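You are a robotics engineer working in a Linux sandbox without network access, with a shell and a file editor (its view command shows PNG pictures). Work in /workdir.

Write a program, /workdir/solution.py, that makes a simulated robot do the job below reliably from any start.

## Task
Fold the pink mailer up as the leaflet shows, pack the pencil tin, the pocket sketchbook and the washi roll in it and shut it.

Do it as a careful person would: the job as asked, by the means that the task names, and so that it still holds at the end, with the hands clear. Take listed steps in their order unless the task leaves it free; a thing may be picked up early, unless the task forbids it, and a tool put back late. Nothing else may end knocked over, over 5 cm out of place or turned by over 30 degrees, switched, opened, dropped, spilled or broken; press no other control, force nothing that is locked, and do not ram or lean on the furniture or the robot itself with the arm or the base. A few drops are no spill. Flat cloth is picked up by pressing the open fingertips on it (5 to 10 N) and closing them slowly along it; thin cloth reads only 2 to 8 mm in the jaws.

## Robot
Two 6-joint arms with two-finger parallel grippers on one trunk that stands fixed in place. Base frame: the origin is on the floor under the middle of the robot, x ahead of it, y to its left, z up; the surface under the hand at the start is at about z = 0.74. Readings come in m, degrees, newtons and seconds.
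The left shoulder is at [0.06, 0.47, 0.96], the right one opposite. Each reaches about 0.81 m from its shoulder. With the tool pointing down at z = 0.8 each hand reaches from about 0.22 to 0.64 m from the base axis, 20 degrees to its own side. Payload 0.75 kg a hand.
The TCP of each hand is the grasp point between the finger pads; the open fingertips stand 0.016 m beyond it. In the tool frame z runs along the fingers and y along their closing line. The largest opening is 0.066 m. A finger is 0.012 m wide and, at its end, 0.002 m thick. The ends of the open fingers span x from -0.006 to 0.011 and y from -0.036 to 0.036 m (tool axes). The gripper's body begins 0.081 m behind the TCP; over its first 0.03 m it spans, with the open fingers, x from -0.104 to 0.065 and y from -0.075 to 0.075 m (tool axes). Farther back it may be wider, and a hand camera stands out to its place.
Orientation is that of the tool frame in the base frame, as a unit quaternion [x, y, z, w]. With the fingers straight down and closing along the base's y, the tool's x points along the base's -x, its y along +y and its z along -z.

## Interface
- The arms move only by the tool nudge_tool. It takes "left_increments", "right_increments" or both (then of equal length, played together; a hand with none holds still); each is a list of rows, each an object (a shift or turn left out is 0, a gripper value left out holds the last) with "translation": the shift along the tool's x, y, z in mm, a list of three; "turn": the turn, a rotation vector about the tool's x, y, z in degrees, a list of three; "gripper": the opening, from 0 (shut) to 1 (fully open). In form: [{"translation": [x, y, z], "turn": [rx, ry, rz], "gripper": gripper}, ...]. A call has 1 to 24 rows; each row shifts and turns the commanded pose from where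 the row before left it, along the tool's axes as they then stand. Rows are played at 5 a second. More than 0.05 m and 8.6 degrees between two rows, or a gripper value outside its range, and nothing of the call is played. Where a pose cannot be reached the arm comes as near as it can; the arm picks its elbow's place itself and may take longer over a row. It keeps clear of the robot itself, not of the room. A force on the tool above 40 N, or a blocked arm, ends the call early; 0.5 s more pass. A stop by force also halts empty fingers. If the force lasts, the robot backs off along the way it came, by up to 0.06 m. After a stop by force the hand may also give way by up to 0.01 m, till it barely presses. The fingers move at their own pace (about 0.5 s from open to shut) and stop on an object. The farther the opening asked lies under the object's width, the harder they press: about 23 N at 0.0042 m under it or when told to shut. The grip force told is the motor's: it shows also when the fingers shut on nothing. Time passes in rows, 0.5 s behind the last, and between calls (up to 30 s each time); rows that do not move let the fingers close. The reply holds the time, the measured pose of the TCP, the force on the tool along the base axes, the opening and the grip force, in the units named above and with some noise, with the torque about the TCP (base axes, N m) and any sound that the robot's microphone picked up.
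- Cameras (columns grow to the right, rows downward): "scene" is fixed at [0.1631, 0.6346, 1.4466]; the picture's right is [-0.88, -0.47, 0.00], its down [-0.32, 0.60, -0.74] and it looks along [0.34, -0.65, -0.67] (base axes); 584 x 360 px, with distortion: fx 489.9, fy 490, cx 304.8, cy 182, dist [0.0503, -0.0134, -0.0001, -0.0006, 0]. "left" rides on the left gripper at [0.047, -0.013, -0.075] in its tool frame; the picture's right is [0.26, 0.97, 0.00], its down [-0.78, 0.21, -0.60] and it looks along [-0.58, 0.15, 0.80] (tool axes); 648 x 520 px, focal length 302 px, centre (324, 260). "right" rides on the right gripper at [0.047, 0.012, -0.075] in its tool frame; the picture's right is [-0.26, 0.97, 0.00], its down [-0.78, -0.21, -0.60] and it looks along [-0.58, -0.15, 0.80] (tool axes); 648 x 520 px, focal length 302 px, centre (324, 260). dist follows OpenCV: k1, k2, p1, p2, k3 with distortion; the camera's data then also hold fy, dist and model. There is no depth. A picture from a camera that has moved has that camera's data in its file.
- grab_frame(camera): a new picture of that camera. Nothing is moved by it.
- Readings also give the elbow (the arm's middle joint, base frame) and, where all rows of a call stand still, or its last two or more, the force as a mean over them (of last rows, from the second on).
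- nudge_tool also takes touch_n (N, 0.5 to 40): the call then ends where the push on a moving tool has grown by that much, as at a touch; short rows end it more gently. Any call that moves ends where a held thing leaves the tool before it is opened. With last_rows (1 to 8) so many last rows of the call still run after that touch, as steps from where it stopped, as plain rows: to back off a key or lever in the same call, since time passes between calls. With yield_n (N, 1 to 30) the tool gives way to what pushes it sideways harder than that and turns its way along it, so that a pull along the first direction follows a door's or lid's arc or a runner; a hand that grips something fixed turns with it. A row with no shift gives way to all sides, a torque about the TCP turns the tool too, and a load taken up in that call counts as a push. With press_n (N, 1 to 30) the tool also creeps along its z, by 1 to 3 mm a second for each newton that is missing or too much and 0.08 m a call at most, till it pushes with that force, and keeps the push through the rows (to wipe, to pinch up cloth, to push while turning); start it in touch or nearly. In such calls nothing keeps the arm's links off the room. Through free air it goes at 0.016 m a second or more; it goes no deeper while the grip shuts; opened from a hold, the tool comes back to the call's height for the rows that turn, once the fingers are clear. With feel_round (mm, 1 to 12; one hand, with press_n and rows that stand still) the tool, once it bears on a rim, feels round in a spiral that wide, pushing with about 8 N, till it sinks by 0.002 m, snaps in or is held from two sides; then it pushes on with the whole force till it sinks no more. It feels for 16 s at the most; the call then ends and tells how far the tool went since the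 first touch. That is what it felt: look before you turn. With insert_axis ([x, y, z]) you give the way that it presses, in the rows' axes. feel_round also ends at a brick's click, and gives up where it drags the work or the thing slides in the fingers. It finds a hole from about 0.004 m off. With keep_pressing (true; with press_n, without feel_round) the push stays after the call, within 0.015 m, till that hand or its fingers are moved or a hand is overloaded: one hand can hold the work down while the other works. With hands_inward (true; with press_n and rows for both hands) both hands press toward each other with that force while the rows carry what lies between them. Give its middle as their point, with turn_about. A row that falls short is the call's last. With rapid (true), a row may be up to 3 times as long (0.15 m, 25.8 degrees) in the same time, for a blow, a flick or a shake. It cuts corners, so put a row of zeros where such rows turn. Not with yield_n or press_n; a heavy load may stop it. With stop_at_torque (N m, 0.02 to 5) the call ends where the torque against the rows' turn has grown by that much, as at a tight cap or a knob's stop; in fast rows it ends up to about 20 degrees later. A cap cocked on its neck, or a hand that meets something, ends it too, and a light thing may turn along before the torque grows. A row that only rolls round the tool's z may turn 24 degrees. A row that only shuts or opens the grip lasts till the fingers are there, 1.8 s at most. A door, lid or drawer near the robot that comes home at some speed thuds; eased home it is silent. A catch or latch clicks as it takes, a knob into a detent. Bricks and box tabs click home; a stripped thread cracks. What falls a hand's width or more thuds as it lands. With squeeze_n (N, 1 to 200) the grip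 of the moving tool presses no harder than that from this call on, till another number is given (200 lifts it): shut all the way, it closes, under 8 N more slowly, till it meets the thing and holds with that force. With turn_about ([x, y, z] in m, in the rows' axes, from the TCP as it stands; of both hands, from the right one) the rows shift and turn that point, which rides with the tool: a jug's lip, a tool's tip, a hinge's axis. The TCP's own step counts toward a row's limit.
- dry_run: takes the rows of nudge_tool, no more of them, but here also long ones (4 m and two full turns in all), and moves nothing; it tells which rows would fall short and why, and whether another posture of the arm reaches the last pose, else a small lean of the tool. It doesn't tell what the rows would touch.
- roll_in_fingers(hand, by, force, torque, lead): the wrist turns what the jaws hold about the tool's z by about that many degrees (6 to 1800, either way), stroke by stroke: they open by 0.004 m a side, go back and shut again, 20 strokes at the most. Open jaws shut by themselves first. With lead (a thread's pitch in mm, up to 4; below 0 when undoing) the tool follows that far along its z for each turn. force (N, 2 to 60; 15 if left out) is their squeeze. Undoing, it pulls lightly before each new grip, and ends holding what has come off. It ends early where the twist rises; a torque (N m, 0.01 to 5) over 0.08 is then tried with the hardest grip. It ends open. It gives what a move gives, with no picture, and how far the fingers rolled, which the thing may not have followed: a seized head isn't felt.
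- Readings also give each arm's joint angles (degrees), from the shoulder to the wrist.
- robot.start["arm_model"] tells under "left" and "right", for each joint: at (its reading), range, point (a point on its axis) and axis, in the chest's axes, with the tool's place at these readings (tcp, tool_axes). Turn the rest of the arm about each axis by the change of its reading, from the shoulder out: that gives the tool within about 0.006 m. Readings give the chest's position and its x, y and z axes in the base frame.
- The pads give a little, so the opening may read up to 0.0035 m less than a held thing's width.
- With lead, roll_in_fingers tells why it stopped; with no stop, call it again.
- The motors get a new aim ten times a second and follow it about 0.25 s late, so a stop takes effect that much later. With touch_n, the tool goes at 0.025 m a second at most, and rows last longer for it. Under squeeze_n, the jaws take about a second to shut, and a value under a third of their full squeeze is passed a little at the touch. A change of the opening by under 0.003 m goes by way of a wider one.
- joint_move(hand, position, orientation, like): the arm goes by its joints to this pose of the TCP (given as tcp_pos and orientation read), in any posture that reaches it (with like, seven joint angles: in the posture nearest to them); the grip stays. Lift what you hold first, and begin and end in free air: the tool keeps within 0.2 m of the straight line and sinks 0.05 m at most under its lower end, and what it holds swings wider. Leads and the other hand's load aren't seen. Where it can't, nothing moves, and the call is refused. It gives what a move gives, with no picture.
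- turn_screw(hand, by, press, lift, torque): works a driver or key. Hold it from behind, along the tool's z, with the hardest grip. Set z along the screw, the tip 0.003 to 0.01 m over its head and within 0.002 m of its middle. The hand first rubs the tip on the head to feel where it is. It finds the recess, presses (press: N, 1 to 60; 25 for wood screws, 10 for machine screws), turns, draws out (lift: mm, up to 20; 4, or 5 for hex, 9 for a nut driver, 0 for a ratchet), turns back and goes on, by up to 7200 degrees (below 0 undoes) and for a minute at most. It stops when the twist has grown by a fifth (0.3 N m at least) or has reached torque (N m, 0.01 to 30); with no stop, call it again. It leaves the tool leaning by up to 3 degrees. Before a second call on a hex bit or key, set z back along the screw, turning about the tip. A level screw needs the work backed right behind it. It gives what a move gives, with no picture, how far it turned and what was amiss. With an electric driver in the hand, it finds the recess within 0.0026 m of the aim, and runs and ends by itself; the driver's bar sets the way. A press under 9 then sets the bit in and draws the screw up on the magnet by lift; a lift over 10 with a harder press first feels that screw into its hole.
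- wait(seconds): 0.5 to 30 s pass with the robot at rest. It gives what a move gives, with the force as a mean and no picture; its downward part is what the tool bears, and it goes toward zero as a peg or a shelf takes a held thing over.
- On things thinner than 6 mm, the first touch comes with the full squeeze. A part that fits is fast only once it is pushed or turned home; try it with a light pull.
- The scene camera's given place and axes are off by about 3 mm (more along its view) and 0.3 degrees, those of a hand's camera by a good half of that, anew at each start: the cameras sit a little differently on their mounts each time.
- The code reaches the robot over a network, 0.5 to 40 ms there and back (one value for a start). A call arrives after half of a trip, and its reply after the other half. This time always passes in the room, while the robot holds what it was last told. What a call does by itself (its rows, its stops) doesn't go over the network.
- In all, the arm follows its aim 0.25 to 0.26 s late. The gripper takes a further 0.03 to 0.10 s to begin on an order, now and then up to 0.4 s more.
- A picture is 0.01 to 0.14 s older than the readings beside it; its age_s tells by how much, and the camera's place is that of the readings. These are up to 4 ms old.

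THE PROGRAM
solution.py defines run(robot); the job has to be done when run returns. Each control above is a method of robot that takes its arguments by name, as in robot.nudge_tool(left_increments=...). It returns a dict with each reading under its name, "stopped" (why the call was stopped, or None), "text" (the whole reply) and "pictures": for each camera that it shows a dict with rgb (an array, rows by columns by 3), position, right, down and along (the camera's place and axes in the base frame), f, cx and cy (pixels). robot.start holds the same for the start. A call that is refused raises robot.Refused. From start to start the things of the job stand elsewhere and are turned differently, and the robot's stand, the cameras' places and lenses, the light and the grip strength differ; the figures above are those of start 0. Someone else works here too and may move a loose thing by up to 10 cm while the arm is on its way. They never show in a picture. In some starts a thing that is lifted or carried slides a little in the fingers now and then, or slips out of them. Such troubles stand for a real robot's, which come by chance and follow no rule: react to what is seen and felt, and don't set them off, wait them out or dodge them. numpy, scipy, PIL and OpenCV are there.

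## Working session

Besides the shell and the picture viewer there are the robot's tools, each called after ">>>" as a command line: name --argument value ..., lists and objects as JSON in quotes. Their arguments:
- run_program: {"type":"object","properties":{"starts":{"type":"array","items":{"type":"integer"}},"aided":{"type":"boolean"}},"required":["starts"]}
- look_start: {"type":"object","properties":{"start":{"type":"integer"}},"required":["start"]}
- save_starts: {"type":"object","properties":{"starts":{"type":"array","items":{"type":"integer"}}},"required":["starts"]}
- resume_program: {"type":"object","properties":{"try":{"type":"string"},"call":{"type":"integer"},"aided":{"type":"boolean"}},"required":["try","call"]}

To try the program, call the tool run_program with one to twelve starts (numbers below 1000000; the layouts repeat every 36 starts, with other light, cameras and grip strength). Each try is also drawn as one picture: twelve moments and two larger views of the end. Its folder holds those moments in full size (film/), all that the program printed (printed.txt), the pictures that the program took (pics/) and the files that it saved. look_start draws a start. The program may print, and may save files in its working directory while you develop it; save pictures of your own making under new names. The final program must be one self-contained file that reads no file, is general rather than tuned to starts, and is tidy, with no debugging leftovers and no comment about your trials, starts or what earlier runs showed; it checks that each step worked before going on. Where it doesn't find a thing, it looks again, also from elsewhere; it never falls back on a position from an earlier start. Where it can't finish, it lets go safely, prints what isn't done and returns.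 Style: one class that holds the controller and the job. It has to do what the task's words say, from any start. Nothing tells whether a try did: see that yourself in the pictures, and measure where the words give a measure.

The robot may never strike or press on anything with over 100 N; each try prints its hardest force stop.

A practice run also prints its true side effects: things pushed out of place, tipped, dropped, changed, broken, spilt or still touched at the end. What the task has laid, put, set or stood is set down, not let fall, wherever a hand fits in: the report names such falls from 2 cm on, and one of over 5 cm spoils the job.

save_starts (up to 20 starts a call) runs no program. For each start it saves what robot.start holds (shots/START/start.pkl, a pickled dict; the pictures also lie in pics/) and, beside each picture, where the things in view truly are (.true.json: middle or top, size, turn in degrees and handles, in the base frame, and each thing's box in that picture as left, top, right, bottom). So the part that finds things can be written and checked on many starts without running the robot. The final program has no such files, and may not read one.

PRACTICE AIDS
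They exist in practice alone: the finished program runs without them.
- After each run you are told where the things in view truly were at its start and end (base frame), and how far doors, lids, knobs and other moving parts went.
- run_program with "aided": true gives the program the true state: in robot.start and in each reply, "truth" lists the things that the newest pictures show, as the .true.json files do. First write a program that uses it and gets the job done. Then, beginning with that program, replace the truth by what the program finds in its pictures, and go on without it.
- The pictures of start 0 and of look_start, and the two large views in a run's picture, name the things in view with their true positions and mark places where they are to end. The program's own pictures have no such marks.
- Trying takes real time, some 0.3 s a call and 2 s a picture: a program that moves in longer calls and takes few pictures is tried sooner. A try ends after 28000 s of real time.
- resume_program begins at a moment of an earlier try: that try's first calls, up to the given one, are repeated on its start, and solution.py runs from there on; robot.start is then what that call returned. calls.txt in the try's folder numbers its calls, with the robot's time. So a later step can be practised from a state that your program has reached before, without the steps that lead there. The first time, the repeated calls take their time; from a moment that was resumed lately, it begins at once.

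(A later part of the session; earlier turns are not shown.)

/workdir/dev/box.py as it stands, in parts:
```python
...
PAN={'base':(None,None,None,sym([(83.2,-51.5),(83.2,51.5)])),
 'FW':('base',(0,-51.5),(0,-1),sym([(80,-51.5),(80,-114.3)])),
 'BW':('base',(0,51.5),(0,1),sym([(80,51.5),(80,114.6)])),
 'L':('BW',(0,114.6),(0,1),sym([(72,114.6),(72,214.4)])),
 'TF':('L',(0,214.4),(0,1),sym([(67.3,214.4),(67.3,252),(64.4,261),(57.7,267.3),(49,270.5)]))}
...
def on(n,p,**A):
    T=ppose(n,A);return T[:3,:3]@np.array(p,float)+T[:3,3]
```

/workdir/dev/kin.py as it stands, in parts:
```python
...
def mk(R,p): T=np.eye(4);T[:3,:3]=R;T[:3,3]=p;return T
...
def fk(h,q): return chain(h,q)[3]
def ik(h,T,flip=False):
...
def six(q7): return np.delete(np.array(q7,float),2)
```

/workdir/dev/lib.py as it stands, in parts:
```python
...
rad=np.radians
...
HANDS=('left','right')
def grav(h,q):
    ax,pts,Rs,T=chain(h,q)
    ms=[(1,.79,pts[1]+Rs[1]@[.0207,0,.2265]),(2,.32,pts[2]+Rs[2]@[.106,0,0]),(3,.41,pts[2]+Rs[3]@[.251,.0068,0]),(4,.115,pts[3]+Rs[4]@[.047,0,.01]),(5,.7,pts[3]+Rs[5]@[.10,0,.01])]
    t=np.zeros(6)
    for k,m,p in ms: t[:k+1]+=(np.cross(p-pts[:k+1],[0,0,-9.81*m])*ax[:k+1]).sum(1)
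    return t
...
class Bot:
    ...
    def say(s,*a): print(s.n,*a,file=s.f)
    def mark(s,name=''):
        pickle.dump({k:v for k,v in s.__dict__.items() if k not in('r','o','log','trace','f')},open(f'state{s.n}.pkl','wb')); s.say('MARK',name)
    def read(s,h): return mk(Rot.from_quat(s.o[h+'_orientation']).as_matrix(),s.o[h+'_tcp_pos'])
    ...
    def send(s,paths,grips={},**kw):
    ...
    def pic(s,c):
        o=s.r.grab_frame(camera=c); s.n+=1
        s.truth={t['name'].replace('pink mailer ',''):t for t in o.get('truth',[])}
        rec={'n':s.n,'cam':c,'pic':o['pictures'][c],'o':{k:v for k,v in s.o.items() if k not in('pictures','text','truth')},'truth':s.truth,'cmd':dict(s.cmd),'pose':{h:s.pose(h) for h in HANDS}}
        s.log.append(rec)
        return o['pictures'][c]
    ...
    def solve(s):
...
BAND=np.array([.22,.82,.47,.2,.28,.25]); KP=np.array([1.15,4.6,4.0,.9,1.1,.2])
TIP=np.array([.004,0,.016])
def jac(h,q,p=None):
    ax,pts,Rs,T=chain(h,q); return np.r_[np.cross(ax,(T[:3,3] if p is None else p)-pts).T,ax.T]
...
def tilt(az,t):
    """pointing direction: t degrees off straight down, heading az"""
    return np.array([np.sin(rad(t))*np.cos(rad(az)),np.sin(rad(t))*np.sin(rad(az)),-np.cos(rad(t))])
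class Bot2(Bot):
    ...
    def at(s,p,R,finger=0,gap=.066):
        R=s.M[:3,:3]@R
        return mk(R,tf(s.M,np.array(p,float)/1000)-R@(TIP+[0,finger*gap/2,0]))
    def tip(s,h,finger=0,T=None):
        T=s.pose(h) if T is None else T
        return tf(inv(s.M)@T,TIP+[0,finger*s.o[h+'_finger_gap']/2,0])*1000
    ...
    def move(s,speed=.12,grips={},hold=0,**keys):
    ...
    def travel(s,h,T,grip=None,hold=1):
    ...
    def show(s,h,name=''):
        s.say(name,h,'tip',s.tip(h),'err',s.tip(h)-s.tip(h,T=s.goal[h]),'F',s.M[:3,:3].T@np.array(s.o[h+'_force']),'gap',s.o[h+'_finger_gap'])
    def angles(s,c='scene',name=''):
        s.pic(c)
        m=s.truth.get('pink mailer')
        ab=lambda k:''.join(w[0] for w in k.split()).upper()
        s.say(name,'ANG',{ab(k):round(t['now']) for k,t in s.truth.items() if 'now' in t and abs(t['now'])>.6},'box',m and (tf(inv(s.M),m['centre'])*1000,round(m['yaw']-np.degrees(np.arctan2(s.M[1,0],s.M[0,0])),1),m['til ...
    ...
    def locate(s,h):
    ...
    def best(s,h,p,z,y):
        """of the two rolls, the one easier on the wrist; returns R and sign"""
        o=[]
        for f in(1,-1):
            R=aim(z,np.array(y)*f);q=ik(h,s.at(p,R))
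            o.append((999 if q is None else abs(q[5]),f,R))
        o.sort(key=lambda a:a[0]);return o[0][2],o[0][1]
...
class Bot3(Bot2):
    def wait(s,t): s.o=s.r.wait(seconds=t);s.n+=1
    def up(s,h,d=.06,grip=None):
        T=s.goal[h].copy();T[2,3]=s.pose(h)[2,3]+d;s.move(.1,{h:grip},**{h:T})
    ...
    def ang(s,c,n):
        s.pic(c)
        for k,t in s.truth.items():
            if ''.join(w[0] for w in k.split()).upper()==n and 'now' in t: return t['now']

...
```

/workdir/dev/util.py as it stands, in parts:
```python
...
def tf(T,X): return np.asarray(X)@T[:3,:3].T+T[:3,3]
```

```bash
cd /workdir; grep -v -e settle -e MARK $(ls -d runs/* | tail -1)/out.txt
```

```text
39 locate 128 132 [-0.77 -2.67] 1.17
46 hold left tip [ 9.85 38.52  5.5 ] err [-0.15  0.52  1.5 ] F [-4.1  -3.62 17.3 ] gap 0.0
55 NOTE stopped in row 10 (left hand): the force on the tool passed its limit at 40 N (the readings are from after the stop); the commanded pose is now the measured one
55 STOP stopped in row 10 (left hand): the force on the tool passed its limit at 40 N (the readings are from after the stop); the commanded pose is now the measured one
55   try: f(robot,box)
         ~^^^^^^^^^^^
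  File "solution.py", line 17, in run
    b.move(.03,right=K);b.say(t0,t1,b.tip('right',f));b.angles('right')
    ~~~~~~^^^^^^^^^^^^^
  File "/workdir/dev/lib.py", line 155, in move
    s.send(paths,grips)
    ~~~~~~^^^^^^^^^^^^^
  File "/workdir/dev/lib.py", line 53, in send
    if s.o['stopped']: s.say('STOP',s.o['stopped']); raise RuntimeError('stopped '+s.o['stopped'])
                                                     ^^^^^^^^^^^^^^^^^^^^^^^^^^^^^^^^^^^^^^^^^^^^^
RuntimeError: stopped stopped in row 10 (left hand): the force on the tool passed its limit at 40 N (the readings are from after the stop); the commanded pose is now the measured one
```

```bash
cd /workdir; cat > dev/tr.py <<'EOF'
import pickle,numpy as np,sys,glob
np.set_printoptions(precision=1,suppress=True,linewidth=200)
tr=pickle.load(open(sorted(glob.glob(f'/workdir/runs/{sys.argv[1]}*'))[-1]+'/trace.pkl','rb'))
for t in tr:
    if int(sys.argv[2])<=t['n']<=int(sys.argv[3]):
        o=t['o'];print(t['n'],o['time_s'],*[(np.array(o[h+'_tcp_pos'])*1000,np.array(o[h+'_force'])).__repr__().replace('array','') for h in('left','right')])
EOF
python3 dev/tr.py 015 46 55;python3 dev/tr.py 014 51 55
```

```text
46 71.0 (([403.7, -74. , 767.3]), ([-2.8,  4.7, 17.3])) (([287.9, -94.9, 868.4]), ([ 0.4,  0.8, -1.8]))
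47 72.3 (([403.7, -74. , 767.3]), ([-4.9,  5.1, 17.3])) (([280.6, -70.3, 783.8]), ([-2.2, -4.5,  1.5]))
48 73.1 (([403.7, -74. , 767.3]), ([-3.8,  6.2, 17.6])) (([280.3, -69.5, 764.8]), ([0.5, 1.7, 1.6]))
49 73.8 (([403.7, -74.1, 767.3]), ([-4.3,  5.6, 17.3])) (([280.3, -71. , 761.9]), ([0.9, 0.8, 1.8]))
50 74.5 (([403.7, -74.1, 767.3]), ([-4.4,  5.8, 17.2])) (([280.8, -70.9, 762.1]), ([-1.1, -4.2,  1.3]))
51 75.2 (([403.7, -74.1, 767.3]), ([-4.1,  5.3, 17. ])) (([279.9, -72.4, 761.5]), ([ 2.6,  6.6, -2.4]))
52 76.0 (([403.7, -74.1, 767.3]), ([-3.4,  4.5, 18.3])) (([280.2, -68.9, 763.9]), ([-0.7, -1.3, -2.6]))
53 77.1 (([403.8, -74.2, 767.3]), ([-3.1,  4.4, 16.8])) (([281.2, -66.4, 757.6]), ([-0.6, -0.4,  5.4]))
54 78.2 (([403.9, -74.2, 767.2]), ([-2.9,  4.8, 15.8])) (([286.3, -68.9, 757.7]), ([-6.1, -1.9,  0.7]))
55 80.6 (([405.9, -74.6, 768.2]), ([-0.8,  1. ,  0.3])) (([289.3, -71.4, 781.1]), ([-1.4, -1.9,  2. ]))
51 75.6 (([406.5, -67.7, 766.5]), ([-2.2,  4.9, 27.7])) (([279.1, -73. , 763. ]), ([-2.8, -4.7,  1.4]))
52 76.3 (([406.5, -67.7, 766.5]), ([-2.4,  3.4, 29.1])) (([280.5, -73.3, 762.6]), ([ 3. ,  5.1, -3.6]))
53 77.5 (([406.6, -67.6, 766.5]), ([-3. ,  2.7, 27.8])) (([281. , -75.7, 756.7]), ([-0.5, -0.6, 10. ]))
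54 78.6 (([408.5, -67.2, 768. ]), ([ 0. ,  0.6, -1.3])) (([286. , -76.1, 757.2]), ([-0.1, -0.2, -0.2]))
```

View /workdir/runs/015_start29/film.png

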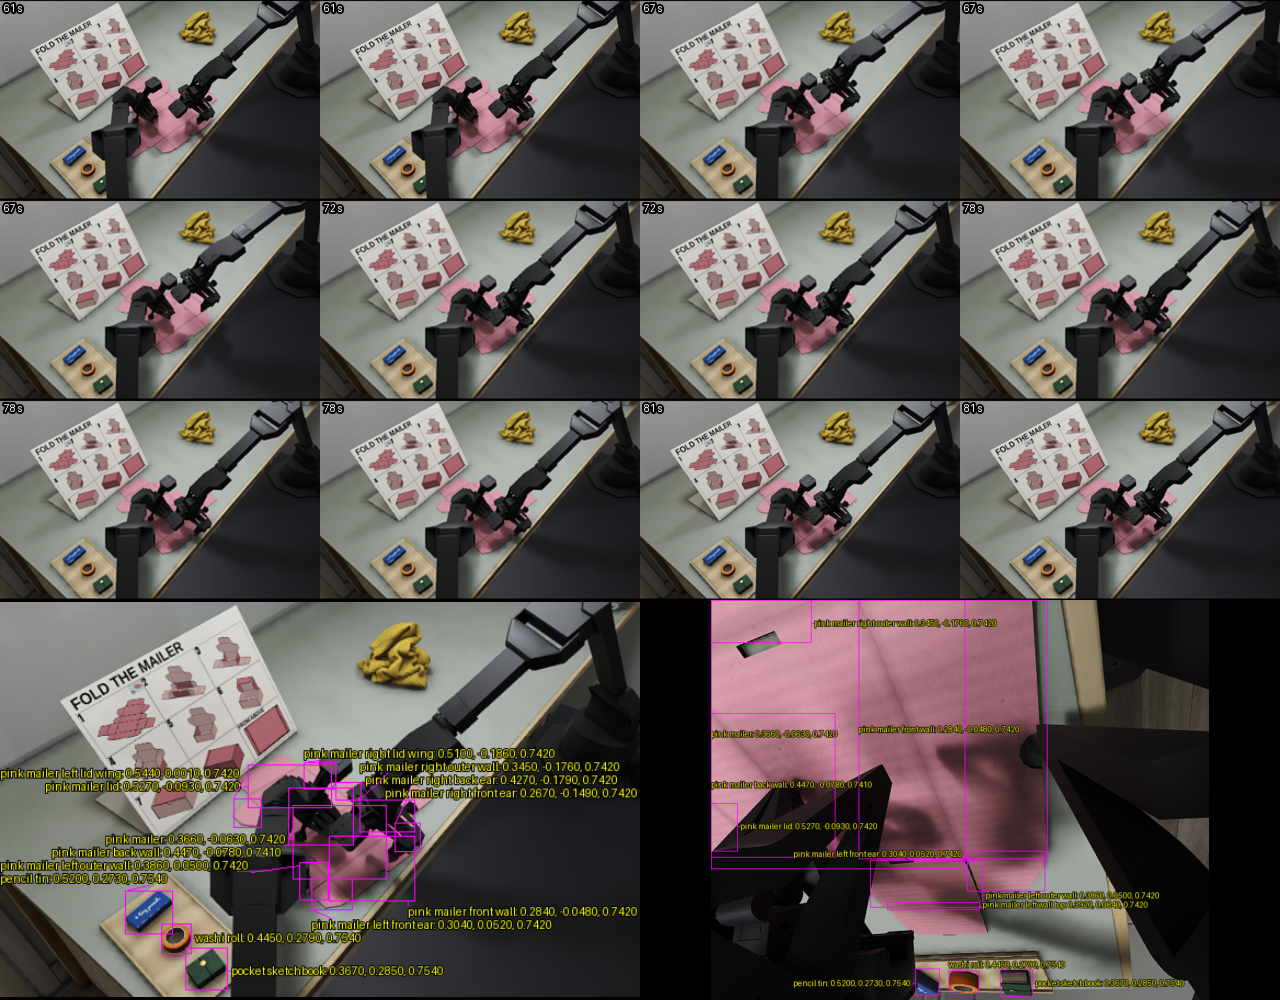

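```bash
cd /workdir; cat > dev/t10.py <<'EOF'
import sys; sys.path.insert(0,'/workdir/dev')
from lib import *
def rd(o,h): return mk(Rot.from_quat(o[h+'_orientation']).as_matrix(),o[h+'_tcp_pos'])
for run in sys.argv[1:]:
    tr=pickle.load(open(f'/workdir/runs/{run}/trace.pkl','rb'))
    prev={}
    for t in tr:
        for h in HANDS:
            q=ik(h,rd(t['o'],h));c=ik(h,t['cmd'][h])
            if h in t['paths'] and h in prev and q is not None and c is not None:
                print(t['n'],h[0],len(t['paths'][h]),'dc',(c-prev[h][1]).round(2),'dq',(q-prev[h][0]).round(2),'res',(c-q).round(2),'g',grav(h,q)[1:3].round(1))
            prev[h]=(q,c)
EOF
python3 dev/t10.py 011_start29 015_start29 | sed 's/  */ /g'
```

```text
2 r 12 dc [ -5.5 -20.62 52.44 2.45 -53.47 -59.77] dq [ -5.44 -20.08 52.23 2.62 -53.21 -60.09] res [-0.03 -0.52 0.2 -0.33 -0.24 0.35] g [5.3 3.5]
4 r 16 dc [ -19.34 20.94 -14.12 36.84 9.02 -121.01] dq [ -19.25 19.85 -13.51 36.78 8.78 -120.78] res [-0.12 0.58 -0.41 -0.27 0. 0.12] g [6.8 3.1]
6 r 22 dc [ 39.4 5.8 -3.82 -86.05 6.3 178.33] dq [ 39.33 5.95 -4.01 -86.32 6.51 178.59] res [-0.05 0.43 -0.23 -0. -0.2 -0.15] g [7.3 3. ]
8 r 17 dc [-16.16 -13.14 -4.69 46.41 0.23 28.34] dq [-16.12 -11.88 -4.44 46.44 0.17 27.84] res [-0.09 -0.84 -0.48 -0.03 -0.14 0.36] g [6.8 3.6]
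10 r 12 dc [-31.24 -32.32 21.83 0.12 26.43 -58.72] dq [-31.75 -33.14 21.62 0.76 25.64 -59.11] res [ 0.41 -0.02 -0.26 -0.67 0.66 0.75] g [3.4 3.7]
11 l 15 dc [ 35.91 40.09 -30.38 1.01 -28.99 -24.9 ] dq [ 35.84 39.62 -29.91 0.11 -28.81 -24.48] res [-0.08 0.14 -0.48 0.8 -0.09 -0.65] g [7.6 3.8]
13 l 16 dc [ -15.62 16.97 -15.32 33.41 4.81 -106.82] dq [ -15.75 16.88 -15.59 33.5 4.79 -107.21] res [ 0.05 0.23 -0.21 0.7 -0.07 -0.26] g [8.8 3.6]
15 l 21 dc [ 31.36 7.22 -8.53 -70.36 9.38 145.23] dq [ 31.17 7.55 -8.77 -69.75 9.59 144.44] res [ 0.24 -0.11 0.02 0.09 -0.28 0.53] g [9.3 3.7]
17 l 17 dc [-13.14 -9.61 -6.66 38.37 4.62 45.33] dq [-12.87 -7.51 -7.12 37.81 5.07 45.63] res [-0.03 -2.21 0.48 0.65 -0.73 0.23] g [9.1 3.9]
19 r 2 dc [-0.27 -0.03 0.06 0. -0.01 -0.08] dq [-0.2 -0.03 0.05 -0.01 -0.02 -0.2 ] res [ 0.38 0.12 -0.46 -0.63 0.47 0.91] g [3.4 3.7]
20 l 23 dc [ -16.89 9.42 -1.48 36.32 1.42 -152.89] dq [ -16.82 7.55 -1.72 35.74 1.04 -151.74] res [-0.09 -0.2 0.65 1.18 -0.3 -0.9 ] g [9.4 3.8]
21 l 5 dc [-0. 9.05 1.81 3.18 -9.18 -7.34] dq [-0.08 9.13 1.88 3.46 -8.86 -7.83] res [-0. -0.28 0.57 0.91 -0.62 -0.41] g [9.6 3.6]
22 l 1 dc [ 0.44 -1.64 0.94 0.64 -0.31 0. ] dq [ 0.21 -0. 0.26 0.61 -0.53 0.21] res [ 0.23 -1.92 1.25 0.93 -0.39 -0.62] g [9.6 3.6]
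23 l 1 dc [-0. -0.84 0.64 0. 0.56 -0.34] dq [-0.02 -0.53 0.63 0.27 0.37 -0.34] res [ 0.25 -2.23 1.27 0.65 -0.2 -0.63] g [9.6 3.6]
24 l 1 dc [ 0. -0.36 0.08 -0.4 -0.56 0. ] dq [ 0.11 -0.47 0.25 -0.62 -0.42 0.11] res [ 0.15 -2.12 1.1 0.88 -0.34 -0.74] g [9.6 3.6]
25 l 1 dc [-0.44 1.64 -0.94 0.4 0.56 0. ] dq [-0.17 -0. -0.51 0.21 0.62 -0.17] res [-0.13 -0.48 0.67 1.07 -0.4 -0.57] g [9.6 3.6]
26 l 4 dc [ 0. 2.88 0.9 -1.48 -1.16 -0.54] dq [-0.02 0.95 -0.08 0.16 -0.91 -0.43] res [-0.1 1.45 1.65 -0.58 -0.64 -0.68] g [9.6 3.6]
27 r 15 dc [ 43. 38.06 -18.19 -9.73 -21.25 -30.61] dq [ 43.48 37.65 -18.27 -10.51 -20.62 -29.27] res [-0.08 0.57 -0.41 0.14 -0.18 -0.41] g [6.9 3.2]
28 r 4 dc [ 0. 9.71 3.37 -1.78 -11.94 3.28] dq [ -0.05 9.65 2.68 -2.11 -11.98 3.28] res [-0.03 0.63 0.27 0.48 -0.15 -0.4 ] g [7.2 2.7]
29 r 1 dc [-0.44 -0. -0.94 0.4 0. -0.5 ] dq [-0.3 0.2 -0.36 0.65 -0.05 -0.85] res [-0.17 0.44 -0.31 0.23 -0.1 -0.05] g [7.2 2.7]
30 r 1 dc [-0. -1.64 0.94 0. 0.56 -0. ] dq [ 0. -0.09 0.15 0.01 0.19 -0.09] res [-0.17 -1.12 0.48 0.22 0.27 0.04] g [7.2 2.7]
31 r 1 dc [ 0. -0.12 -0. 0. 0. -0. ] dq [-0.02 -0.14 0.1 -0.12 0.11 0.37] res [-0.15 -1.1 0.38 0.34 0.16 -0.33] g [7.2 2.7]
32 r 1 dc [ 0.44 0. -0.94 0. 0. 0. ] dq [ 0.32 -0.09 -0.08 -0.14 -0.01 0.08] res [-0.03 -1.01 -0.48 0.47 0.16 -0.42] g [7.2 2.7]
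33 r 2 dc [ 0. 2.43 0.02 -0.42 -1.34 0.68] dq [ 0.02 0.85 -0.09 -0.41 -1.01 0.6 ] res [-0.05 0.57 -0.37 0.46 -0.16 -0.34] g [7.2 2.7]
34 r 1 dc [-2.74 0.02 -0.38 -0.72 0.2 -1.08] dq [-0.71 0.14 -0.24 -0.14 0.03 -0.94] res [-2.08 0.45 -0.51 -0.12 -0. -0.48] g [7.3 2.7]
35 r 8 dc [-0.53 -4.51 -0.42 0.96 3.79 -1.64] dq [-2.38 -3.18 -0.25 0.37 3.23 -1.52] res [-0.23 -0.88 -0.68 0.47 0.56 -0.59] g [7.2 2.9]
38 l 3 dc [ 0. -9.04 0.01 -0.33 4.46 4.03] dq [-0.11 -5.45 1.18 -1.45 4.25 3.56] res [ 0.05 -2.13 0.48 0.6 -0.32 -0.17] g [9.5 3.7]
40 l 4 dc [ 6.64 -7.62 4.57 -5. -13.33 10.39] dq [ 6.8 -7.7 3.94 -5.25 -13.17 10.72] res [-0.1 -2.05 1.11 0.85 -0.48 -0.49] g [9.3 3.9]
41 l 5 dc [-0. 11.1 0.52 6.55 -8.87 -9.35] dq [-0.08 8.84 1.8 5.99 -9.01 -8.92] res [-0.03 0.21 -0.17 1.41 -0.33 -0.92] g [9.5 3.7]
42 l 1 dc [-0.44 0.68 -0.45 0.36 0.56 -0.3 ] dq [-0.36 0.71 -0.41 0.4 0.07 -0.51] res [-0.11 0.18 -0.22 1.38 0.15 -0.72] g [9.5 3.7]
43 l 1 dc [ 0.44 -0. -0.08 0. 0.16 -0. ] dq [-0.02 0.37 -0.86 0.03 0.91 0.21] res [ 0.35 -0.19 0.56 1.35 -0.59 -0.93] g [9.6 3.7]
44 l 1 dc [ 0.11 -1.64 0.94 -0. -0.56 0. ] dq [ 0.23 -0.04 0.56 0.12 -0.66 -0.37] res [ 0.23 -1.79 0.94 1.22 -0.49 -0.56] g [9.6 3.7]
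45 l 1 dc [-0.44 -0.25 0.19 0. -0. 0.5 ] dq [-0.07 -0.08 0.29 0.2 -0.12 0.22] res [-0.14 -1.96 0.84 1.03 -0.37 -0.28] g [9.5 3.7]
46 l 4 dc [-0. 4.25 -0.09 -0.52 -0.11 -1.17] dq [-0.08 0.63 -0.39 0.23 -0.32 -0.57] res [-0.05 1.66 1.15 0.29 -0.16 -0.87] g [9.6 3.6]
47 r 4 dc [ 1.58 13.29 -2.41 1.48 -9.36 0.59] dq [ 1.35 12.03 -2.4 1.51 -8.98 0.58] res [ 0.13 0.62 -0.3 0.51 -0.35 -0.44] g [7.5 3. ]
48 r 1 dc [ 0. 2.42 0.8 -0.7 -2.56 0.58] dq [ 0.12 2.4 -0.04 -0.42 -2.3 0.18] res [ 0. 0.63 0.54 0.22 -0.62 -0.04] g [7.6 2.9]
49 r 1 dc [-0.44 0.09 0.3 0.4 -0.3 0. ] dq [-0.15 0.07 0.58 0.1 -0.86 0.03] res [-0.28 0.65 0.26 0.52 -0.06 -0.06] g [7.6 2.9]
50 r 1 dc [-0.06 -0. -0.94 0.29 0.56 -0.5 ] dq [-0.07 0.2 -0.47 0.13 0.63 0.12] res [-0.27 0.45 -0.21 0.68 -0.12 -0.68] g [7.6 2.9]
51 r 1 dc [ 0. -1.64 0.94 0.17 0. -0.39] dq [-0.13 -0.09 0.3 0.46 -0.05 -0.67] res [-0.14 -1.1 0.43 0.4 -0.07 -0.4 ] g [7.6 2.9]
52 r 1 dc [ 0.44 -0.08 -0.94 -0.4 -0. 0. ] dq [ 0.22 0.01 -0.61 -0.15 0.31 -0.05] res [ 0.08 -1.19 0.11 0.14 -0.38 -0.35] g [7.6 2.9]
53 r 3 dc [ 0. 2.66 0.23 -0. -1.18 0.37] dq [ 0.03 0.74 0.11 -0.23 -1.71 0.16] res [ 0.05 0.74 0.23 0.37 0.14 -0.14] g [7.6 2.9]
54 r 3 dc [-2.41 -0.29 -0.61 -0.71 0.11 -0.81] dq [-0.75 0.1 -0.23 0.16 0.27 -0.63] res [-1.62 0.35 -0.15 -0.49 -0.01 -0.32] g [7.7 2.9]
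55 r 10 dc [-1.02 -4.68 -0.92 0.98 4.52 -1.98] dq [-0.54 -2.84 -0.17 0.56 3.22 -1.48] res [-2.1 -1.49 -0.9 -0.07 1.29 -0.82] g [7.6 3. ]
```

```bash
cd /workdir; cat > dev/t11.py <<'EOF'
import sys; sys.path.insert(0,'/workdir/dev')
from lib import *
def rd(o,h): return mk(Rot.from_quat(o[h+'_orientation']).as_matrix(),o[h+'_tcp_pos'])
tr=pickle.load(open(f'/workdir/runs/015_start29/trace.pkl','rb'))
for h,a,b in(('left',41,54),('right',47,53)):
  for t in tr:
    if a<=t['n']<=b:
        o=t['o'];print(t['n'],h[0],six(o[h+'_joint angles']),'ik',ik(h,rd(o,h)),'cmd',ik(h,t['cmd'][h]),np.array(o[h+'_tcp_pos'])*1000,o[h+'_orientation'])
EOF
python3 dev/t11.py | sed 's/  */ /g'
```

```text
41 l [ 50.2 56.7 60.9 41.1 40.9 -74.5] ik [ 50.24 56.56 61.12 41.09 40.72 -74.36] cmd [ 50.21 56.77 60.95 42.49 40.39 -75.28] [401.9 -74.8 778.6] [0.713, 0.621, -0.232, 0.229]
42 l [ 49.9 57.4 60.5 41.4 40.9 -74.8] ik [ 49.88 57.27 60.72 41.48 40.79 -74.87] cmd [ 49.77 57.45 60.5 42.86 40.95 -75.59] [404.6 -73.1 773.7] [0.712, 0.622, -0.233, 0.228]
43 l [ 49.9 57.7 59.8 41.4 41.7 -74.6] ik [ 49.87 57.64 59.86 41.51 41.7 -74.66] cmd [ 50.21 57.45 60.42 42.86 41.11 -75.59] [403.9 -74.5 774.3] [0.713, 0.621, -0.237, 0.225]
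44 l [ 50.1 57.7 60.2 41.6 41.2 -75. ] ik [ 50.09 57.6 60.41 41.64 41.04 -75.03] cmd [ 50.33 55.81 61.36 42.86 40.55 -75.59] [402. -74.7 771.9] [0.714, 0.62, -0.235, 0.226]
45 l [ 50. 57.6 60.6 42. 41. -75. ] ik [ 50.02 57.52 60.7 41.83 40.92 -74.81] cmd [ 49.89 55.56 61.54 42.86 40.55 -75.09] [402.1 -73.8 771.4] [0.711, 0.623, -0.236, 0.225]
46 l [ 49.9 58.3 60.2 42. 40.7 -75.4] ik [ 49.94 58.15 60.31 42.06 40.6 -75.38] cmd [ 49.89 59.81 61.45 42.34 40.44 -76.26] [403.7 -74. 767.3] [0.712, 0.622, -0.235, 0.227]
47 l [ 49.9 58.3 60.1 42. 40.7 -75.4] ik [ 49.94 58.15 60.31 42.06 40.6 -75.38] cmd [ 49.89 59.81 61.45 42.34 40.44 -76.26] [403.7 -74. 767.3] [0.712, 0.622, -0.235, 0.227]
48 l [ 50. 58.3 60.1 42. 40.7 -75.4] ik [ 49.94 58.15 60.31 42.06 40.6 -75.38] cmd [ 49.89 59.81 61.45 42.34 40.44 -76.26] [403.7 -74. 767.3] [0.712, 0.622, -0.235, 0.227]
49 l [ 50. 58.3 60.1 42. 40.6 -75.4] ik [ 49.95 58.17 60.27 42.04 40.61 -75.36] cmd [ 49.89 59.81 61.45 42.34 40.44 -76.26] [403.7 -74.1 767.3] [0.712, 0.622, -0.235, 0.227]
50 l [ 50. 58.3 60.1 42. 40.6 -75.4] ik [ 49.95 58.17 60.27 42.04 40.61 -75.36] cmd [ 49.89 59.81 61.45 42.34 40.44 -76.26] [403.7 -74.1 767.3] [0.712, 0.622, -0.235, 0.227]
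51 l [ 50. 58.3 60.1 42. 40.6 -75.4] ik [ 49.93 58.18 60.26 42.09 40.64 -75.49] cmd [ 49.89 59.81 61.45 42.34 40.44 -76.26] [403.7 -74.1 767.3] [0.712, 0.621, -0.235, 0.227]
52 l [ 50. 58.3 60.1 42. 40.6 -75.4] ik [ 49.93 58.18 60.26 42.09 40.64 -75.49] cmd [ 49.89 59.81 61.45 42.34 40.44 -76.26] [403.7 -74.1 767.3] [0.712, 0.621, -0.235, 0.227]
53 l [ 50. 58.3 60.1 42. 40.6 -75.4] ik [ 49.93 58.21 60.2 42.07 40.66 -75.45] cmd [ 49.89 59.81 61.45 42.34 40.44 -76.26] [403.8 -74.2 767.3] [0.712, 0.621, -0.235, 0.227]
54 l [ 50. 58.3 60.1 42. 40.6 -75.4] ik [ 49.93 58.23 60.17 42.06 40.67 -75.46] cmd [ 49.89 59.81 61.45 42.34 40.44 -76.26] [403.9 -74.2 767.2] [0.712, 0.621, -0.235, 0.227]
47 r [ 63.9 35.5 93.1 -8.3 52.1 -10.3] ik [ 63.96 35.43 93.24 -8.3 51.93 -10.16] cmd [ 64.08 36.05 92.94 -7.8 51.58 -10.6 ] [280.6 -70.3 783.8] [-0.637, 0.769, -0.053, 0.021]
48 r [ 64.1 37.9 93.1 -8.7 49.7 -10.1] ik [64.08 37.84 93.2 -8.72 49.64 -9.98] cmd [ 64.08 38.47 93.74 -8.5 49.02 -10.02] [280.3 -69.5 764.8] [-0.64, 0.766, -0.054, 0.021]
49 r [ 63.9 38. 93.6 -8.6 48.9 -10. ] ik [63.93 37.91 93.78 -8.62 48.77 -9.96] cmd [ 63.64 38.56 94.04 -8.1 48.71 -10.02] [280.3 -71. 761.9] [-0.639, 0.767, -0.052, 0.022]
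50 r [ 63.8 38.2 93.1 -8.5 49.5 -10. ] ik [63.86 38.11 93.31 -8.49 49.4 -9.84] cmd [ 63.59 38.56 93.1 -7.81 49.27 -10.52] [280.8 -70.9 762.1] [-0.637, 0.769, -0.053, 0.019]
51 r [ 63.7 38.2 93.4 -8. 49.6 -10.6] ik [ 63.72 38.02 93.61 -8.03 49.35 -10.51] cmd [ 63.59 36.92 94.04 -7.64 49.27 -10.91] [279.9 -72.4 761.5] [-0.639, 0.768, -0.051, 0.016]
52 r [ 63.9 38.1 92.9 -8.1 49.7 -10.6] ik [ 63.95 38.03 92.99 -8.18 49.66 -10.56] cmd [ 64.03 36.84 93.1 -8.04 49.27 -10.91] [280.2 -68.9 763.9] [-0.641, 0.766, -0.051, 0.019]
53 r [ 64. 38.9 92.9 -8.4 48.1 -10.4] ik [ 63.98 38.77 93.1 -8.41 47.95 -10.4 ] cmd [ 64.03 39.51 93.33 -8.04 48.09 -10.54] [281.2 -66.4 757.6] [-0.642, 0.765, -0.048, 0.026]
```

```bash
cd /workdir; cat > solution.py <<'EOF'
import sys; sys.path.insert(0,'/workdir/dev')
from lib import *
@guarded
def run(robot,box):
        b=Bot3(robot,('015_start29',55));box.append(b);b.n=54
        tr=pickle.load(open('/workdir/runs/015_start29/trace.pkl','rb'))
        b.cmd=dict(tr[-2]['cmd'])
        for T in tr[-1]['paths']['right']:
            b.send({'right':[T]})
            b.say(*[(np.array(b.o[h+'_tcp_pos'])*1000,np.array(b.o[h+'_force']),np.array(b.o[h+'_moment'])) for h in HANDS])
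        b.pic('right');b.pic('left');b.pic('scene')
EOF
```

```text
(no output)
```

>>> resume_program --try "015_start29" --call 54 --aided true

```text
start 29: the program ran to its end; ended at 84 s after 7 calls; force stops 1, the hardest at 40 N; side effects: none; picture: runs/016_start29/film.png
truly, at the start (base frame, m): pink mailer middle [0.366, -0.065, 0.741], turned -102.0 degrees; pencil tin middle [0.52, 0.273, 0.754], turned -90.0 degrees; pink mailer inside top [0.37, -0.066, 0.743], turned -102.0 degrees; pocket sketchbook middle [0.367, 0.285, 0.754], turned -11.0 degrees; washi roll middle [0.445, 0.279, 0.754], turned -95.0 degrees; pink mailer front wall middle [0.286, -0.048, 0.741], turned to 0.0 degrees (shut 90.0, open 0.0); pink mailer back wall middle [0.448, -0.083, 0.741], turned to -0.0 degrees (shut 90.0, open 0.0); pink mailer right outer wall middle [0.342, -0.178, 0.741], turned to -0.0 degrees (shut 90.0, open 0.0); pink mailer right front ear middle [0.265, -0.148, 0.741], turned to -0.0 degrees (shut 90.0, open 0.0); order board middle [0.445, 0.279, 0.745], turned -95.0 degrees; pink mailer left front ear middle [0.308, 0.052, 0.741], turned to -0.0 degrees (shut 90.0, open 0.0); pink mailer left outer wall middle [0.39, 0.047, 0.741], turned to -0.0 degrees (shut 90.0, open 0.0); pink mailer right back ear middle [0.425, -0.182, 0.741], turned to 0.0 degrees (shut 90.0, open 0.0); pink mailer right wall top middle [0.335, -0.212, 0.741], turned to -0.0 degrees (shut 90.0, open 0.0); pink mailer left back ear middle [0.468, 0.018, 0.741], turned to 0.0 degrees (shut 90.0, open 0.0); pink mailer left wall top middle [0.398, 0.081, 0.741], turned to -0.0 degrees (shut 90.0, open 0.0)
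truly, at the end (base frame, m): pink mailer middle [0.366, -0.063, 0.742], turned -100.0 degrees; pencil tin middle [0.52, 0.273, 0.754], turned -90.0 degrees; pocket sketchbook middle [0.367, 0.285, 0.754], turned -11.0 degrees; washi roll middle [0.445, 0.279, 0.754], turned -95.0 degrees; pink mailer front wall middle [0.284, -0.048, 0.742], turned to 0.1 degrees (shut 90.0, open 0.0); pink mailer back wall middle [0.448, -0.078, 0.742], turned to 0.0 degrees (shut 90.0, open 0.0); pink mailer right front ear middle [0.267, -0.15, 0.742], turned to 0.0 degrees (shut 90.0, open 0.0); pink mailer right back ear middle [0.428, -0.179, 0.742], turned to 0.0 degrees (shut 90.0, open 0.0); pink mailer left back ear middle [0.464, 0.023, 0.742], turned to 0.0 degrees (shut 90.0, open 0.0); pink mailer right outer wall middle [0.345, -0.176, 0.742], turned to 0.0 degrees (shut 90.0, open 0.0); pink mailer left front ear middle [0.304, 0.052, 0.742], turned to 0.0 degrees (shut 90.0, open 0.0); pink mailer left outer wall middle [0.386, 0.05, 0.742], turned to 0.0 degrees (shut 90.0, open 0.0); pink mailer lid middle [0.528, -0.093, 0.742], turned to -0.0 degrees (shut 90.0, open 0.0); pink mailer right lid wing middle [0.51, -0.186, 0.742], turned to 0.0 degrees (shut 90.0, open 0.0); pink mailer left wall top middle [0.393, 0.084, 0.742], turned to -0.0 degrees (shut 90.0, open 0.0); pink mailer left lid wing middle [0.544, 0.001, 0.742], turned to 0.0 degrees (shut 90.0, open 0.0)
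truly, parts that move: pink mailer front wall turns from 90 (shut) to 0 (open) degrees: 0 at the start, 0 to 10.1 on the way, 0.1 at the end; pink mailer back wall turns from 90 (shut) to 0 (open) degrees: -0 at the start, -0 to 2.3 on the way, 0 at the end; pink mailer right outer wall turns from 90 (shut) to 0 (open) degrees: -0 at the start, -0 to 0.2 on the way, 0 at the end; pink mailer right front ear turns from 90 (shut) to 0 (open) degrees: -0 at the start, -0 to -0 on the way, 0 at the end; pink mailer left front ear turns from 90 (shut) to 0 (open) degrees: -0 at the start, -0 to -0 on the way, 0 at the end; pink mailer left outer wall turns from 90 (shut) to 0 (open) degrees: -0 at the start, -0 to 0.2 on the way, 0 at the end; pink mailer right back ear turns from 90 (shut) to 0 (open) degrees: 0 at the start, 0 to 0 on the way, 0 at the end; pink mailer right wall top turns from 90 (shut) to 0 (open) degrees: -0 at the start, -0 to -0 on the way, -0 at the end
```

```bash
cd /workdir; grep -v -e settle -e MARK $(ls -d runs/* | tail -1)/out.txt | sed 's/array//g; s/  */ /g'
```

```text
55 (([404.6, -74.5, 767.4]), ([-4.9, 6.2, 17.1]), ([ 0.03, -0.06, 0.05])) (([287.2, -70. , 759.8]), ([-3. , 3.4, -4.8]), ([ 0.18, 0.02, -0.03]))
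56 (([404.6, -74.5, 767.4]), ([-2.4, 2.8, 17.6]), ([ 0.05, -0.03, 0. ])) (([287.5, -69.8, 763.1]), ([-3.6, 4.6, -5.3]), ([ 0.16, 0. , -0.02]))
57 (([404.7, -74.6, 767.4]), ([-1.9, 3.3, 17.3]), ([ 0.06, 0.01, -0.01])) (([287.5, -70.1, 765.8]), ([-2. , 2.9, -5.6]), ([ 0.11, -0.02, 0.01]))
58 (([404.8, -74.6, 767.5]), ([-2. , 3.6, 18. ]), ([ 0.03, -0.04, -0.04])) (([287.8, -69.9, 768.5]), ([-2.7, 5.2, -5.7]), ([ 0.13, -0.03, -0.01]))
59 (([404.9, -74.6, 767.7]), ([-3. , 4.3, 18.6]), ([ 0.03, -0.06, 0.03])) (([288.5, -70.1, 771.5]), ([-1.6, 4. , -5.6]), ([ 0.14, -0.03, 0.04]))
60 (([405. , -74.7, 767.9]), ([-3.9, 4.7, 19. ]), ([ 0.04, -0.04, 0.03])) (([288.6, -70.4, 774.2]), ([-2.5, 3.7, -5.6]), ([ 0.14, -0.08, 0.02]))
61 NOTE stopped in row 1 (left hand): the force on the tool passed its limit at 40 N (the readings are from after the stop); the commanded pose is now the measured one
61 STOP stopped in row 1 (left hand): the force on the tool passed its limit at 40 N (the readings are from after the stop); the commanded pose is now the measured one
61 Traceback (most recent call last):
 File "/workdir/dev/lib.py", line 236, in run
 try: f(robot,box)
 ~^^^^^^^^^^^
 File "solution.py", line 9, in run
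 b.send({'right':[T]})
 ~~~~~~^^^^^^^^^^^^^^^
 File "/workdir/dev/lib.py", line 53, in send
 if s.o['stopped']: s.say('STOP',s.o['stopped']); raise RuntimeError('stopped '+s.o['stopped'])
 ^^^^^^^^^^^^^^^^^^^^^^^^^^^^^^^^^^^^^^^^^^^^^
RuntimeError: stopped stopped in row 1 (left hand): the force on the tool passed its limit at 40 N (the readings are from after the stop); the commanded pose is now the measured one
```

```bash
cd /workdir; cat >> dev/lib.py <<'EOF'
class Bot4(Bot3):
    def __init__(s,robot,resume=None):
        s.band={h:BAND.copy() for h in HANDS}
        super().__init__(robot,resume)
    def command(s,h,T,F):
        q=ik(h,T)
        if q is None: raise RuntimeError(f'unreachable {h} {T[:3,3]}')
        s.dirn[h]=np.clip(s.dirn[h]+(q-ik(h,s.goal[h]))/.12,-1,1)
        s.goal[h]=T;s.force[h]=F
        return fk(h,q-s.dq[h]-s.bias[h]+s.band[h]*s.dirn[h]+jac(h,q,tf(T,TIP))[:3].T@F/KP)
    def settle(s,h,tol=1.,n=4,w=(1,1,1)):
        """position only, by the first three joints"""
        for k in range(n+1):
            d=(s.tip(h,T=s.goal[h])-s.tip(h))*w
            if np.linalg.norm(d)<tol or k==n: break
            q=ik(h,s.goal[h]);J=jac(h,q,tf(s.goal[h],TIP))[:3,:3]
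            e=np.degrees(np.linalg.solve(J,s.M[:3,:3]@d/1000))
            for j in range(3):
                if np.linalg.norm(J[:,j])*rad(abs(e[j]))<.0005: continue
                back=1-s.dirn[h][j]*np.sign(e[j])
                s.dirn[h][j]=np.clip(s.dirn[h][j]+np.sign(e[j])*min(back,1.5),-1,1)
                if back<.6: s.bias[h][j]=np.clip(s.bias[h][j]-e[j]*.9,-1.5,1.5)
            s.send({h:[s.command(h,s.goal[h],s.force[h])]})
        s.say('settle',h,k,-d,'bias',s.bias[h][:3])
    def hold(s,h,p,az,tl,y,F=12,high=110):
        R,f=s.best(h,[*p,40],tilt(az,tl),y)
        s.travel(h,s.at([*p,high],R),0)
        s.move(**{h:s.at([*p,12],R)});s.settle(h,2,2,(1,1,0))
        s.move(.03,**{h:[s.at([*p,4.5],R),(s.at([*p,4.5],R),[0,0,-F])]});s.show(h,'hold')
    def flip(s,h,panel,e,tl=8,N=4,top=30,D=8,high=40,gap=3):
        """e: point of the free edge"""
        _,c,d,_=PAN[panel];d=np.array([*d,0.]);e=np.array([*e,0.]);az=np.degrees(np.arctan2(-d[1],-d[0]));Z=np.array([0,0,1.])
        R,f=s.best(h,e+Z*40,tilt(az,tl),d)
        s.travel(h,s.at(e+d*gap+Z*high,R,f),1)
        s.move(**{h:s.at(e+d*gap+Z*6,R,f)});s.settle(h,1.2,3,(1,1,0))
        s.move(.03,**{h:[s.at(e+d*gap,R,f),(s.at(e+d*gap,R,f),-D*Z)]});t0=s.tip(h,f);z0=min(t0[2],0)
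        s.move(.02,**{h:[(s.at(e+Z*z0,R,f),-N*d-Z*3),(s.at(e+Z*z0,R,f),-N*d-Z)]},hold=1);t1=s.tip(h,f)
        r=(e-[*c,0])@d;K=[]
        for a in np.linspace(0,top,11)[1:]:
            u=d*np.cos(rad(a))+Z*np.sin(rad(a));K.append((s.at(e-d*r+u*r+Z*t0[2],R,f),-N*u))
        s.move(.03,**{h:K});s.say('flip',t0,t1,s.tip(h,f),s.M[:3,:3].T@s.o[h+'_force']);s.angles(h)
        return R,f
    def res(s,h):
        """tool force from the joint residuals"""
        q=ik(h,s.read(h));e=ik(h,s.cmd[h])-q+s.bias[h]-s.band[h]*s.dirn[h]
        return s.M[:3,:3].T@np.linalg.solve(jac(h,q,tf(fk(h,q),TIP))[:3,:3].T,(e*KP)[:3])
EOF
cat > solution.py <<'EOF'
import sys; sys.path.insert(0,'/workdir/dev')
from lib import *
@guarded
def run(robot,box):
        b=Bot4(robot,('011_start29',36));box.append(b)
        b.up('right',.08);b.up('left',.05);b.locate('right')
        b.hold('left',(-15,10),10,42,[0,1,0],12)
        X=45;tl=8
        RR,f=b.flip('right','FW',(X,-114.3))
        b.move(.05,right=[b.at([X,-112,35],RR,f),b.at([X,-120,20],RR,f),b.at([X,-119,3],RR,f)]);b.angles('right','rel')
        b.mark('rel')
        dn=np.array([0,np.sin(rad(tl+5)),-np.cos(rad(tl+5))])
        def P(a):
            p=on('FW',[X,-114.3,0],FW=a)+dn*10 if a<80 else on('FW',[X,-104.3,0],FW=a)
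            return b.at(p,RR,f)
        cur=12
        def go(a,hold=1):
            nonlocal cur
            b.move(.06,right=[P(x) for x in np.linspace(cur,a,12)],hold=hold);cur=a
        for top,w in ((60,0),(98,0),(98,10),(98,30),(98,90),(120,0),(135,0),(150,0)):
            go(top);b.say((top,w),'F',b.res('right'),b.res('left'),b.tip('left'));b.angles('right')
            while w>0: b.wait(min(w,30));w-=30
            go(top*.35);b.angles('right','released');b.mark()
EOF
```

```text
(no output)
```

>>> resume_program --try "011_start29" --call 36 --aided true

```text
start 29: the program ran to its end; ended at 266 s after 52 calls; force stops 0; side effects: parcel is still touched; picture: runs/017_start29/film.png
truly, at the start (base frame, m): pink mailer middle [0.366, -0.065, 0.741], turned -102.0 degrees; pencil tin middle [0.52, 0.273, 0.754], turned -90.0 degrees; pink mailer inside top [0.37, -0.066, 0.743], turned -102.0 degrees; pocket sketchbook middle [0.367, 0.285, 0.754], turned -11.0 degrees; washi roll middle [0.445, 0.279, 0.754], turned -95.0 degrees; pink mailer front wall middle [0.286, -0.048, 0.741], turned to 0.0 degrees (shut 90.0, open 0.0); pink mailer back wall middle [0.448, -0.083, 0.741], turned to -0.0 degrees (shut 90.0, open 0.0); pink mailer right outer wall middle [0.342, -0.178, 0.741], turned to -0.0 degrees (shut 90.0, open 0.0); pink mailer right front ear middle [0.265, -0.148, 0.741], turned to -0.0 degrees (shut 90.0, open 0.0); order board middle [0.445, 0.279, 0.745], turned -95.0 degrees; pink mailer left front ear middle [0.308, 0.052, 0.741], turned to -0.0 degrees (shut 90.0, open 0.0); pink mailer left outer wall middle [0.39, 0.047, 0.741], turned to -0.0 degrees (shut 90.0, open 0.0); pink mailer right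 back ear middle [0.425, -0.182, 0.741], turned to 0.0 degrees (shut 90.0, open 0.0); pink mailer right wall top middle [0.335, -0.212, 0.741], turned to -0.0 degrees (shut 90.0, open 0.0); pink mailer left back ear middle [0.468, 0.018, 0.741], turned to 0.0 degrees (shut 90.0, open 0.0); pink mailer left wall top middle [0.398, 0.081, 0.741], turned to -0.0 degrees (shut 90.0, open 0.0)
truly, at the end (base frame, m): pink mailer middle [0.368, -0.064, 0.741], turned -100.0 degrees; pencil tin middle [0.52, 0.273, 0.754], turned -90.0 degrees; pink mailer inside top [0.372, -0.065, 0.743], turned -100.0 degrees; pocket sketchbook middle [0.367, 0.285, 0.754], turned -11.0 degrees; washi roll middle [0.445, 0.279, 0.754], turned -95.0 degrees; pink mailer front wall middle [0.286, -0.05, 0.742], turned to 0.0 degrees (shut 90.0, open 0.0); pink mailer back wall middle [0.45, -0.079, 0.741], turned to 0.0 degrees (shut 90.0, open 0.0); pink mailer left outer wall middle [0.387, 0.049, 0.742], turned to 0.0 degrees (shut 90.0, open 0.0); pink mailer right front ear middle [0.27, -0.151, 0.742], turned to 0.0 degrees (shut 90.0, open 0.0); pink mailer left back ear middle [0.466, 0.023, 0.742], turned to 0.0 degrees (shut 90.0, open 0.0); pink mailer right outer wall middle [0.348, -0.177, 0.742], turned to 0.1 degrees (shut 90.0, open 0.0); pink mailer left front ear middle [0.305, 0.051, 0.742], turned to 0.0 degrees (shut 90.0, open 0.0); pink mailer left wall top middle [0.394, 0.083, 0.742], turned to -0.0 degrees (shut 90.0, open 0.0); pink mailer right back ear middle [0.43, -0.179, 0.742], turned to 0.0 degrees (shut 90.0, open 0.0); pink mailer left inner wall middle [0.399, 0.117, 0.742], turned to -0.0 degrees (shut 90.0, open 0.0); pink mailer lid middle [0.53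, -0.093, 0.742], turned to -0.0 degrees (shut 90.0, open 0.0)
truly, parts that move: pink mailer front wall turns from 90 (shut) to 0 (open) degrees: 0 at the start, 0 to 1 on the way, 0 at the end; pink mailer back wall turns from 90 (shut) to 0 (open) degrees: -0 at the start, -0 to 0.1 on the way, 0 at the end; pink mailer right outer wall turns from 90 (shut) to 0 (open) degrees: -0 at the start, -0 to 0.2 on the way, 0.1 at the end; pink mailer right front ear turns from 90 (shut) to 0 (open) degrees: -0 at the start, -0 to -0 on the way, 0 at the end; pink mailer left front ear turns from 90 (shut) to 0 (open) degrees: -0 at the start, -0 to -0 on the way, 0 at the end; pink mailer left outer wall turns from 90 (shut) to 0 (open) degrees: -0 at the start, -0 to -0 on the way, 0 at the end; pink mailer right back ear turns from 90 (shut) to 0 (open) degrees: 0 at the start, 0 to 0 on the way, 0 at the end; pink mailer right wall top turns from 90 (shut) to 0 (open) degrees: -0 at the start, -0 to -0 on the way, -0 at the end
```

```bash
cd /workdir; cat > o <<'EOF'
#!/bin/bash
grep -v -e '^[0-9]* view' $(ls -d /workdir/runs/* | tail -1)/out.txt | sed 's/array//g; s/np.float64//g; s/  */ /g'
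EOF
chmod +x o; ./o
```

```text
39 locate 127 133 [-0.88 -2.19] 1.07
42 settle left 0 [ 0.31 -0.04 0. ] bias [ 0. 1.37 -0.8 ]
43 hold left tip [-16.09 10.01 6.78] err [-1.09 0.01 2.28] F [-5.37 -5.49 16.7 ] gap 0.0
45 settle right 0 [-0.06 -0. 0. ] bias [ 0. 0.29 -0.07]
48 flip [ 45.92 -117.57 -0.24] [ 45.19 -112.41 -0.08] [ 47.23 -93.76 30.99] [-1.31 0.46 -3.8 ]
49 ANG {} box (([5.2 , 2.79, 1. ]), (0.7), 0)
51 rel ANG {} box (([5.2 , 2.79, 1. ]), (0.7), 0)
51 MARK rel
52 (60, 0) F [-3.3 1.29 -3.41] [ 4.37 4.13 -16.76] [-15.69 11.22 6.68]
53 ANG {} box (([5.2 , 2.79, 1. ]), (0.7), 0)
55 released ANG {} box (([5.2 , 2.79, 1. ]), (0.7), 0)
55 MARK 
56 (98, 0) F [-2.44 1.15 -2.54] [ 3.98 3.78 -16.5 ] [-15.62 11.26 6.68]
57 ANG {} box (([5.2 , 2.79, 1. ]), (0.7), 0)
59 released ANG {} box (([5.2 , 2.79, 1. ]), (0.7), 0)
59 MARK 
60 (98, 10) F [-7.25 3.35 -5.47] [ 3.26 3.12 -16.01] [-15.53 11.37 6.67]
61 ANG {} box (([5.2 , 2.79, 1. ]), (0.7), 0)
64 released ANG {} box (([5.2 , 2.79, 1. ]), (0.7), 0)
64 MARK 
65 (98, 30) F [-10.34 5.37 -8.18] [ 2.69 2.59 -15.68] [-15.45 11.48 6.77]
66 ANG {} box (([5.2 , 2.79, 1. ]), (0.7), 0)
69 released ANG {} box (([5.2 , 2.79, 1. ]), (0.7), 0)
69 MARK 
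70 (98, 90) F [-4.29 1.95 -3.4 ] [ 1.57 1.57 -14.93] [-15.29 11.64 6.77]
71 ANG {} box (([5.2 , 2.79, 1. ]), (0.7), 0)
76 released ANG {} box (([5.01, 3.78, 1. ]), (0.7), 0)
76 MARK 
77 (120, 0) F [-2.41 0.65 -1.84] [ 0.87 1.03 -14.6 ] [-15.09 11.76 6.75]
78 ANG {} box (([5.01, 3.78, 1. ]), (0.7), 0)
80 released ANG {} box (([5.01, 3.78, 1. ]), (0.7), 0)
80 MARK 
81 (135, 0) F [-7.9 4.51 -6.38] [ 0.87 1.03 -14.6 ] [-15.09 11.76 6.75]
82 ANG {} box (([5.01, 3.78, 1. ]), (0.7), 0)
84 released ANG {} box (([5.01, 3.78, 1. ]), (0.7), 0)
84 MARK 
85 (150, 0) F [-7.62 4.47 -6.21] [ 0.87 1.03 -14.6 ] [-15.09 11.76 6.75]
86 ANG {} box (([5.01, 3.78, 1. ]), (0.7), 0)
88 released ANG {} box (([5.01, 3.78, 1. ]), (0.7), 0)
88 MARK 
```

```bash
cd /workdir; python3 - <<'EOF'
s=open('dev/lib.py').read()
s=s.replace("def flip(s,h,panel,e,tl=8,N=4,top=30,D=8,high=40,gap=3):","def flip(s,h,panel,e,tl=8,N=4,top=30,D=8,high=40,gap=3,steps=1):")
s=s.replace("""        s.move(.02,**{h:[(s.at(e+Z*z0,R,f),-N*d-Z*3),(s.at(e+Z*z0,R,f),-N*d-Z)]},hold=1);t1=s.tip(h,f)
""","""        o=HANDS[h=='left'];Fo=s.M[:3,:3].T@s.force[o]*Z
        s.move(.02,**{h:[(s.at(e+Z*z0,R,f),-N*d/2-Z*3),(s.at(e+Z*z0,R,f),-N*d-Z)],o:[(s.goal[o],Fo),(s.goal[o],Fo+d*N*.6)]},hold=1);t1=s.tip(h,f)
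""")
s=s.replace("""        s.move(.03,**{h:K});s.say('flip',t0,t1,s.tip(h,f),s.M[:3,:3].T@s.o[h+'_force']);s.angles(h)
""","""        s.say('flip',t0,t1)
        for k in range(steps):
            s.move(.03,**{h:K[k*10//steps:(k+1)*10//steps]});s.say(s.tip(h,f),'F',s.res(h),s.tip(o));s.angles(h)
        s.move(**{o:(s.goal[o],Fo)})
""")
open('dev/lib.py','w').write(s)
s=open('solution.py').read()
s=s.replace("b.hold('left',(-15,10),10,42,[0,1,0],12)","b.hold('left',(-15,-5),10,42,[0,1,0],14)").replace("RR,f=b.flip('right','FW',(X,-114.3))","RR,f=b.flip('right','FW',(X,-114.3),N=9,top=40,steps=10)")
s=s.replace("b.at([X,-112,35],RR,f),","b.at([X,-108,45],RR,f),").replace("b.mark('rel')","b.mark('rel');assert b.ang('right','FW')>5")
open('solution.py','w').write(s)
EOF
```

```text
(no output)
```

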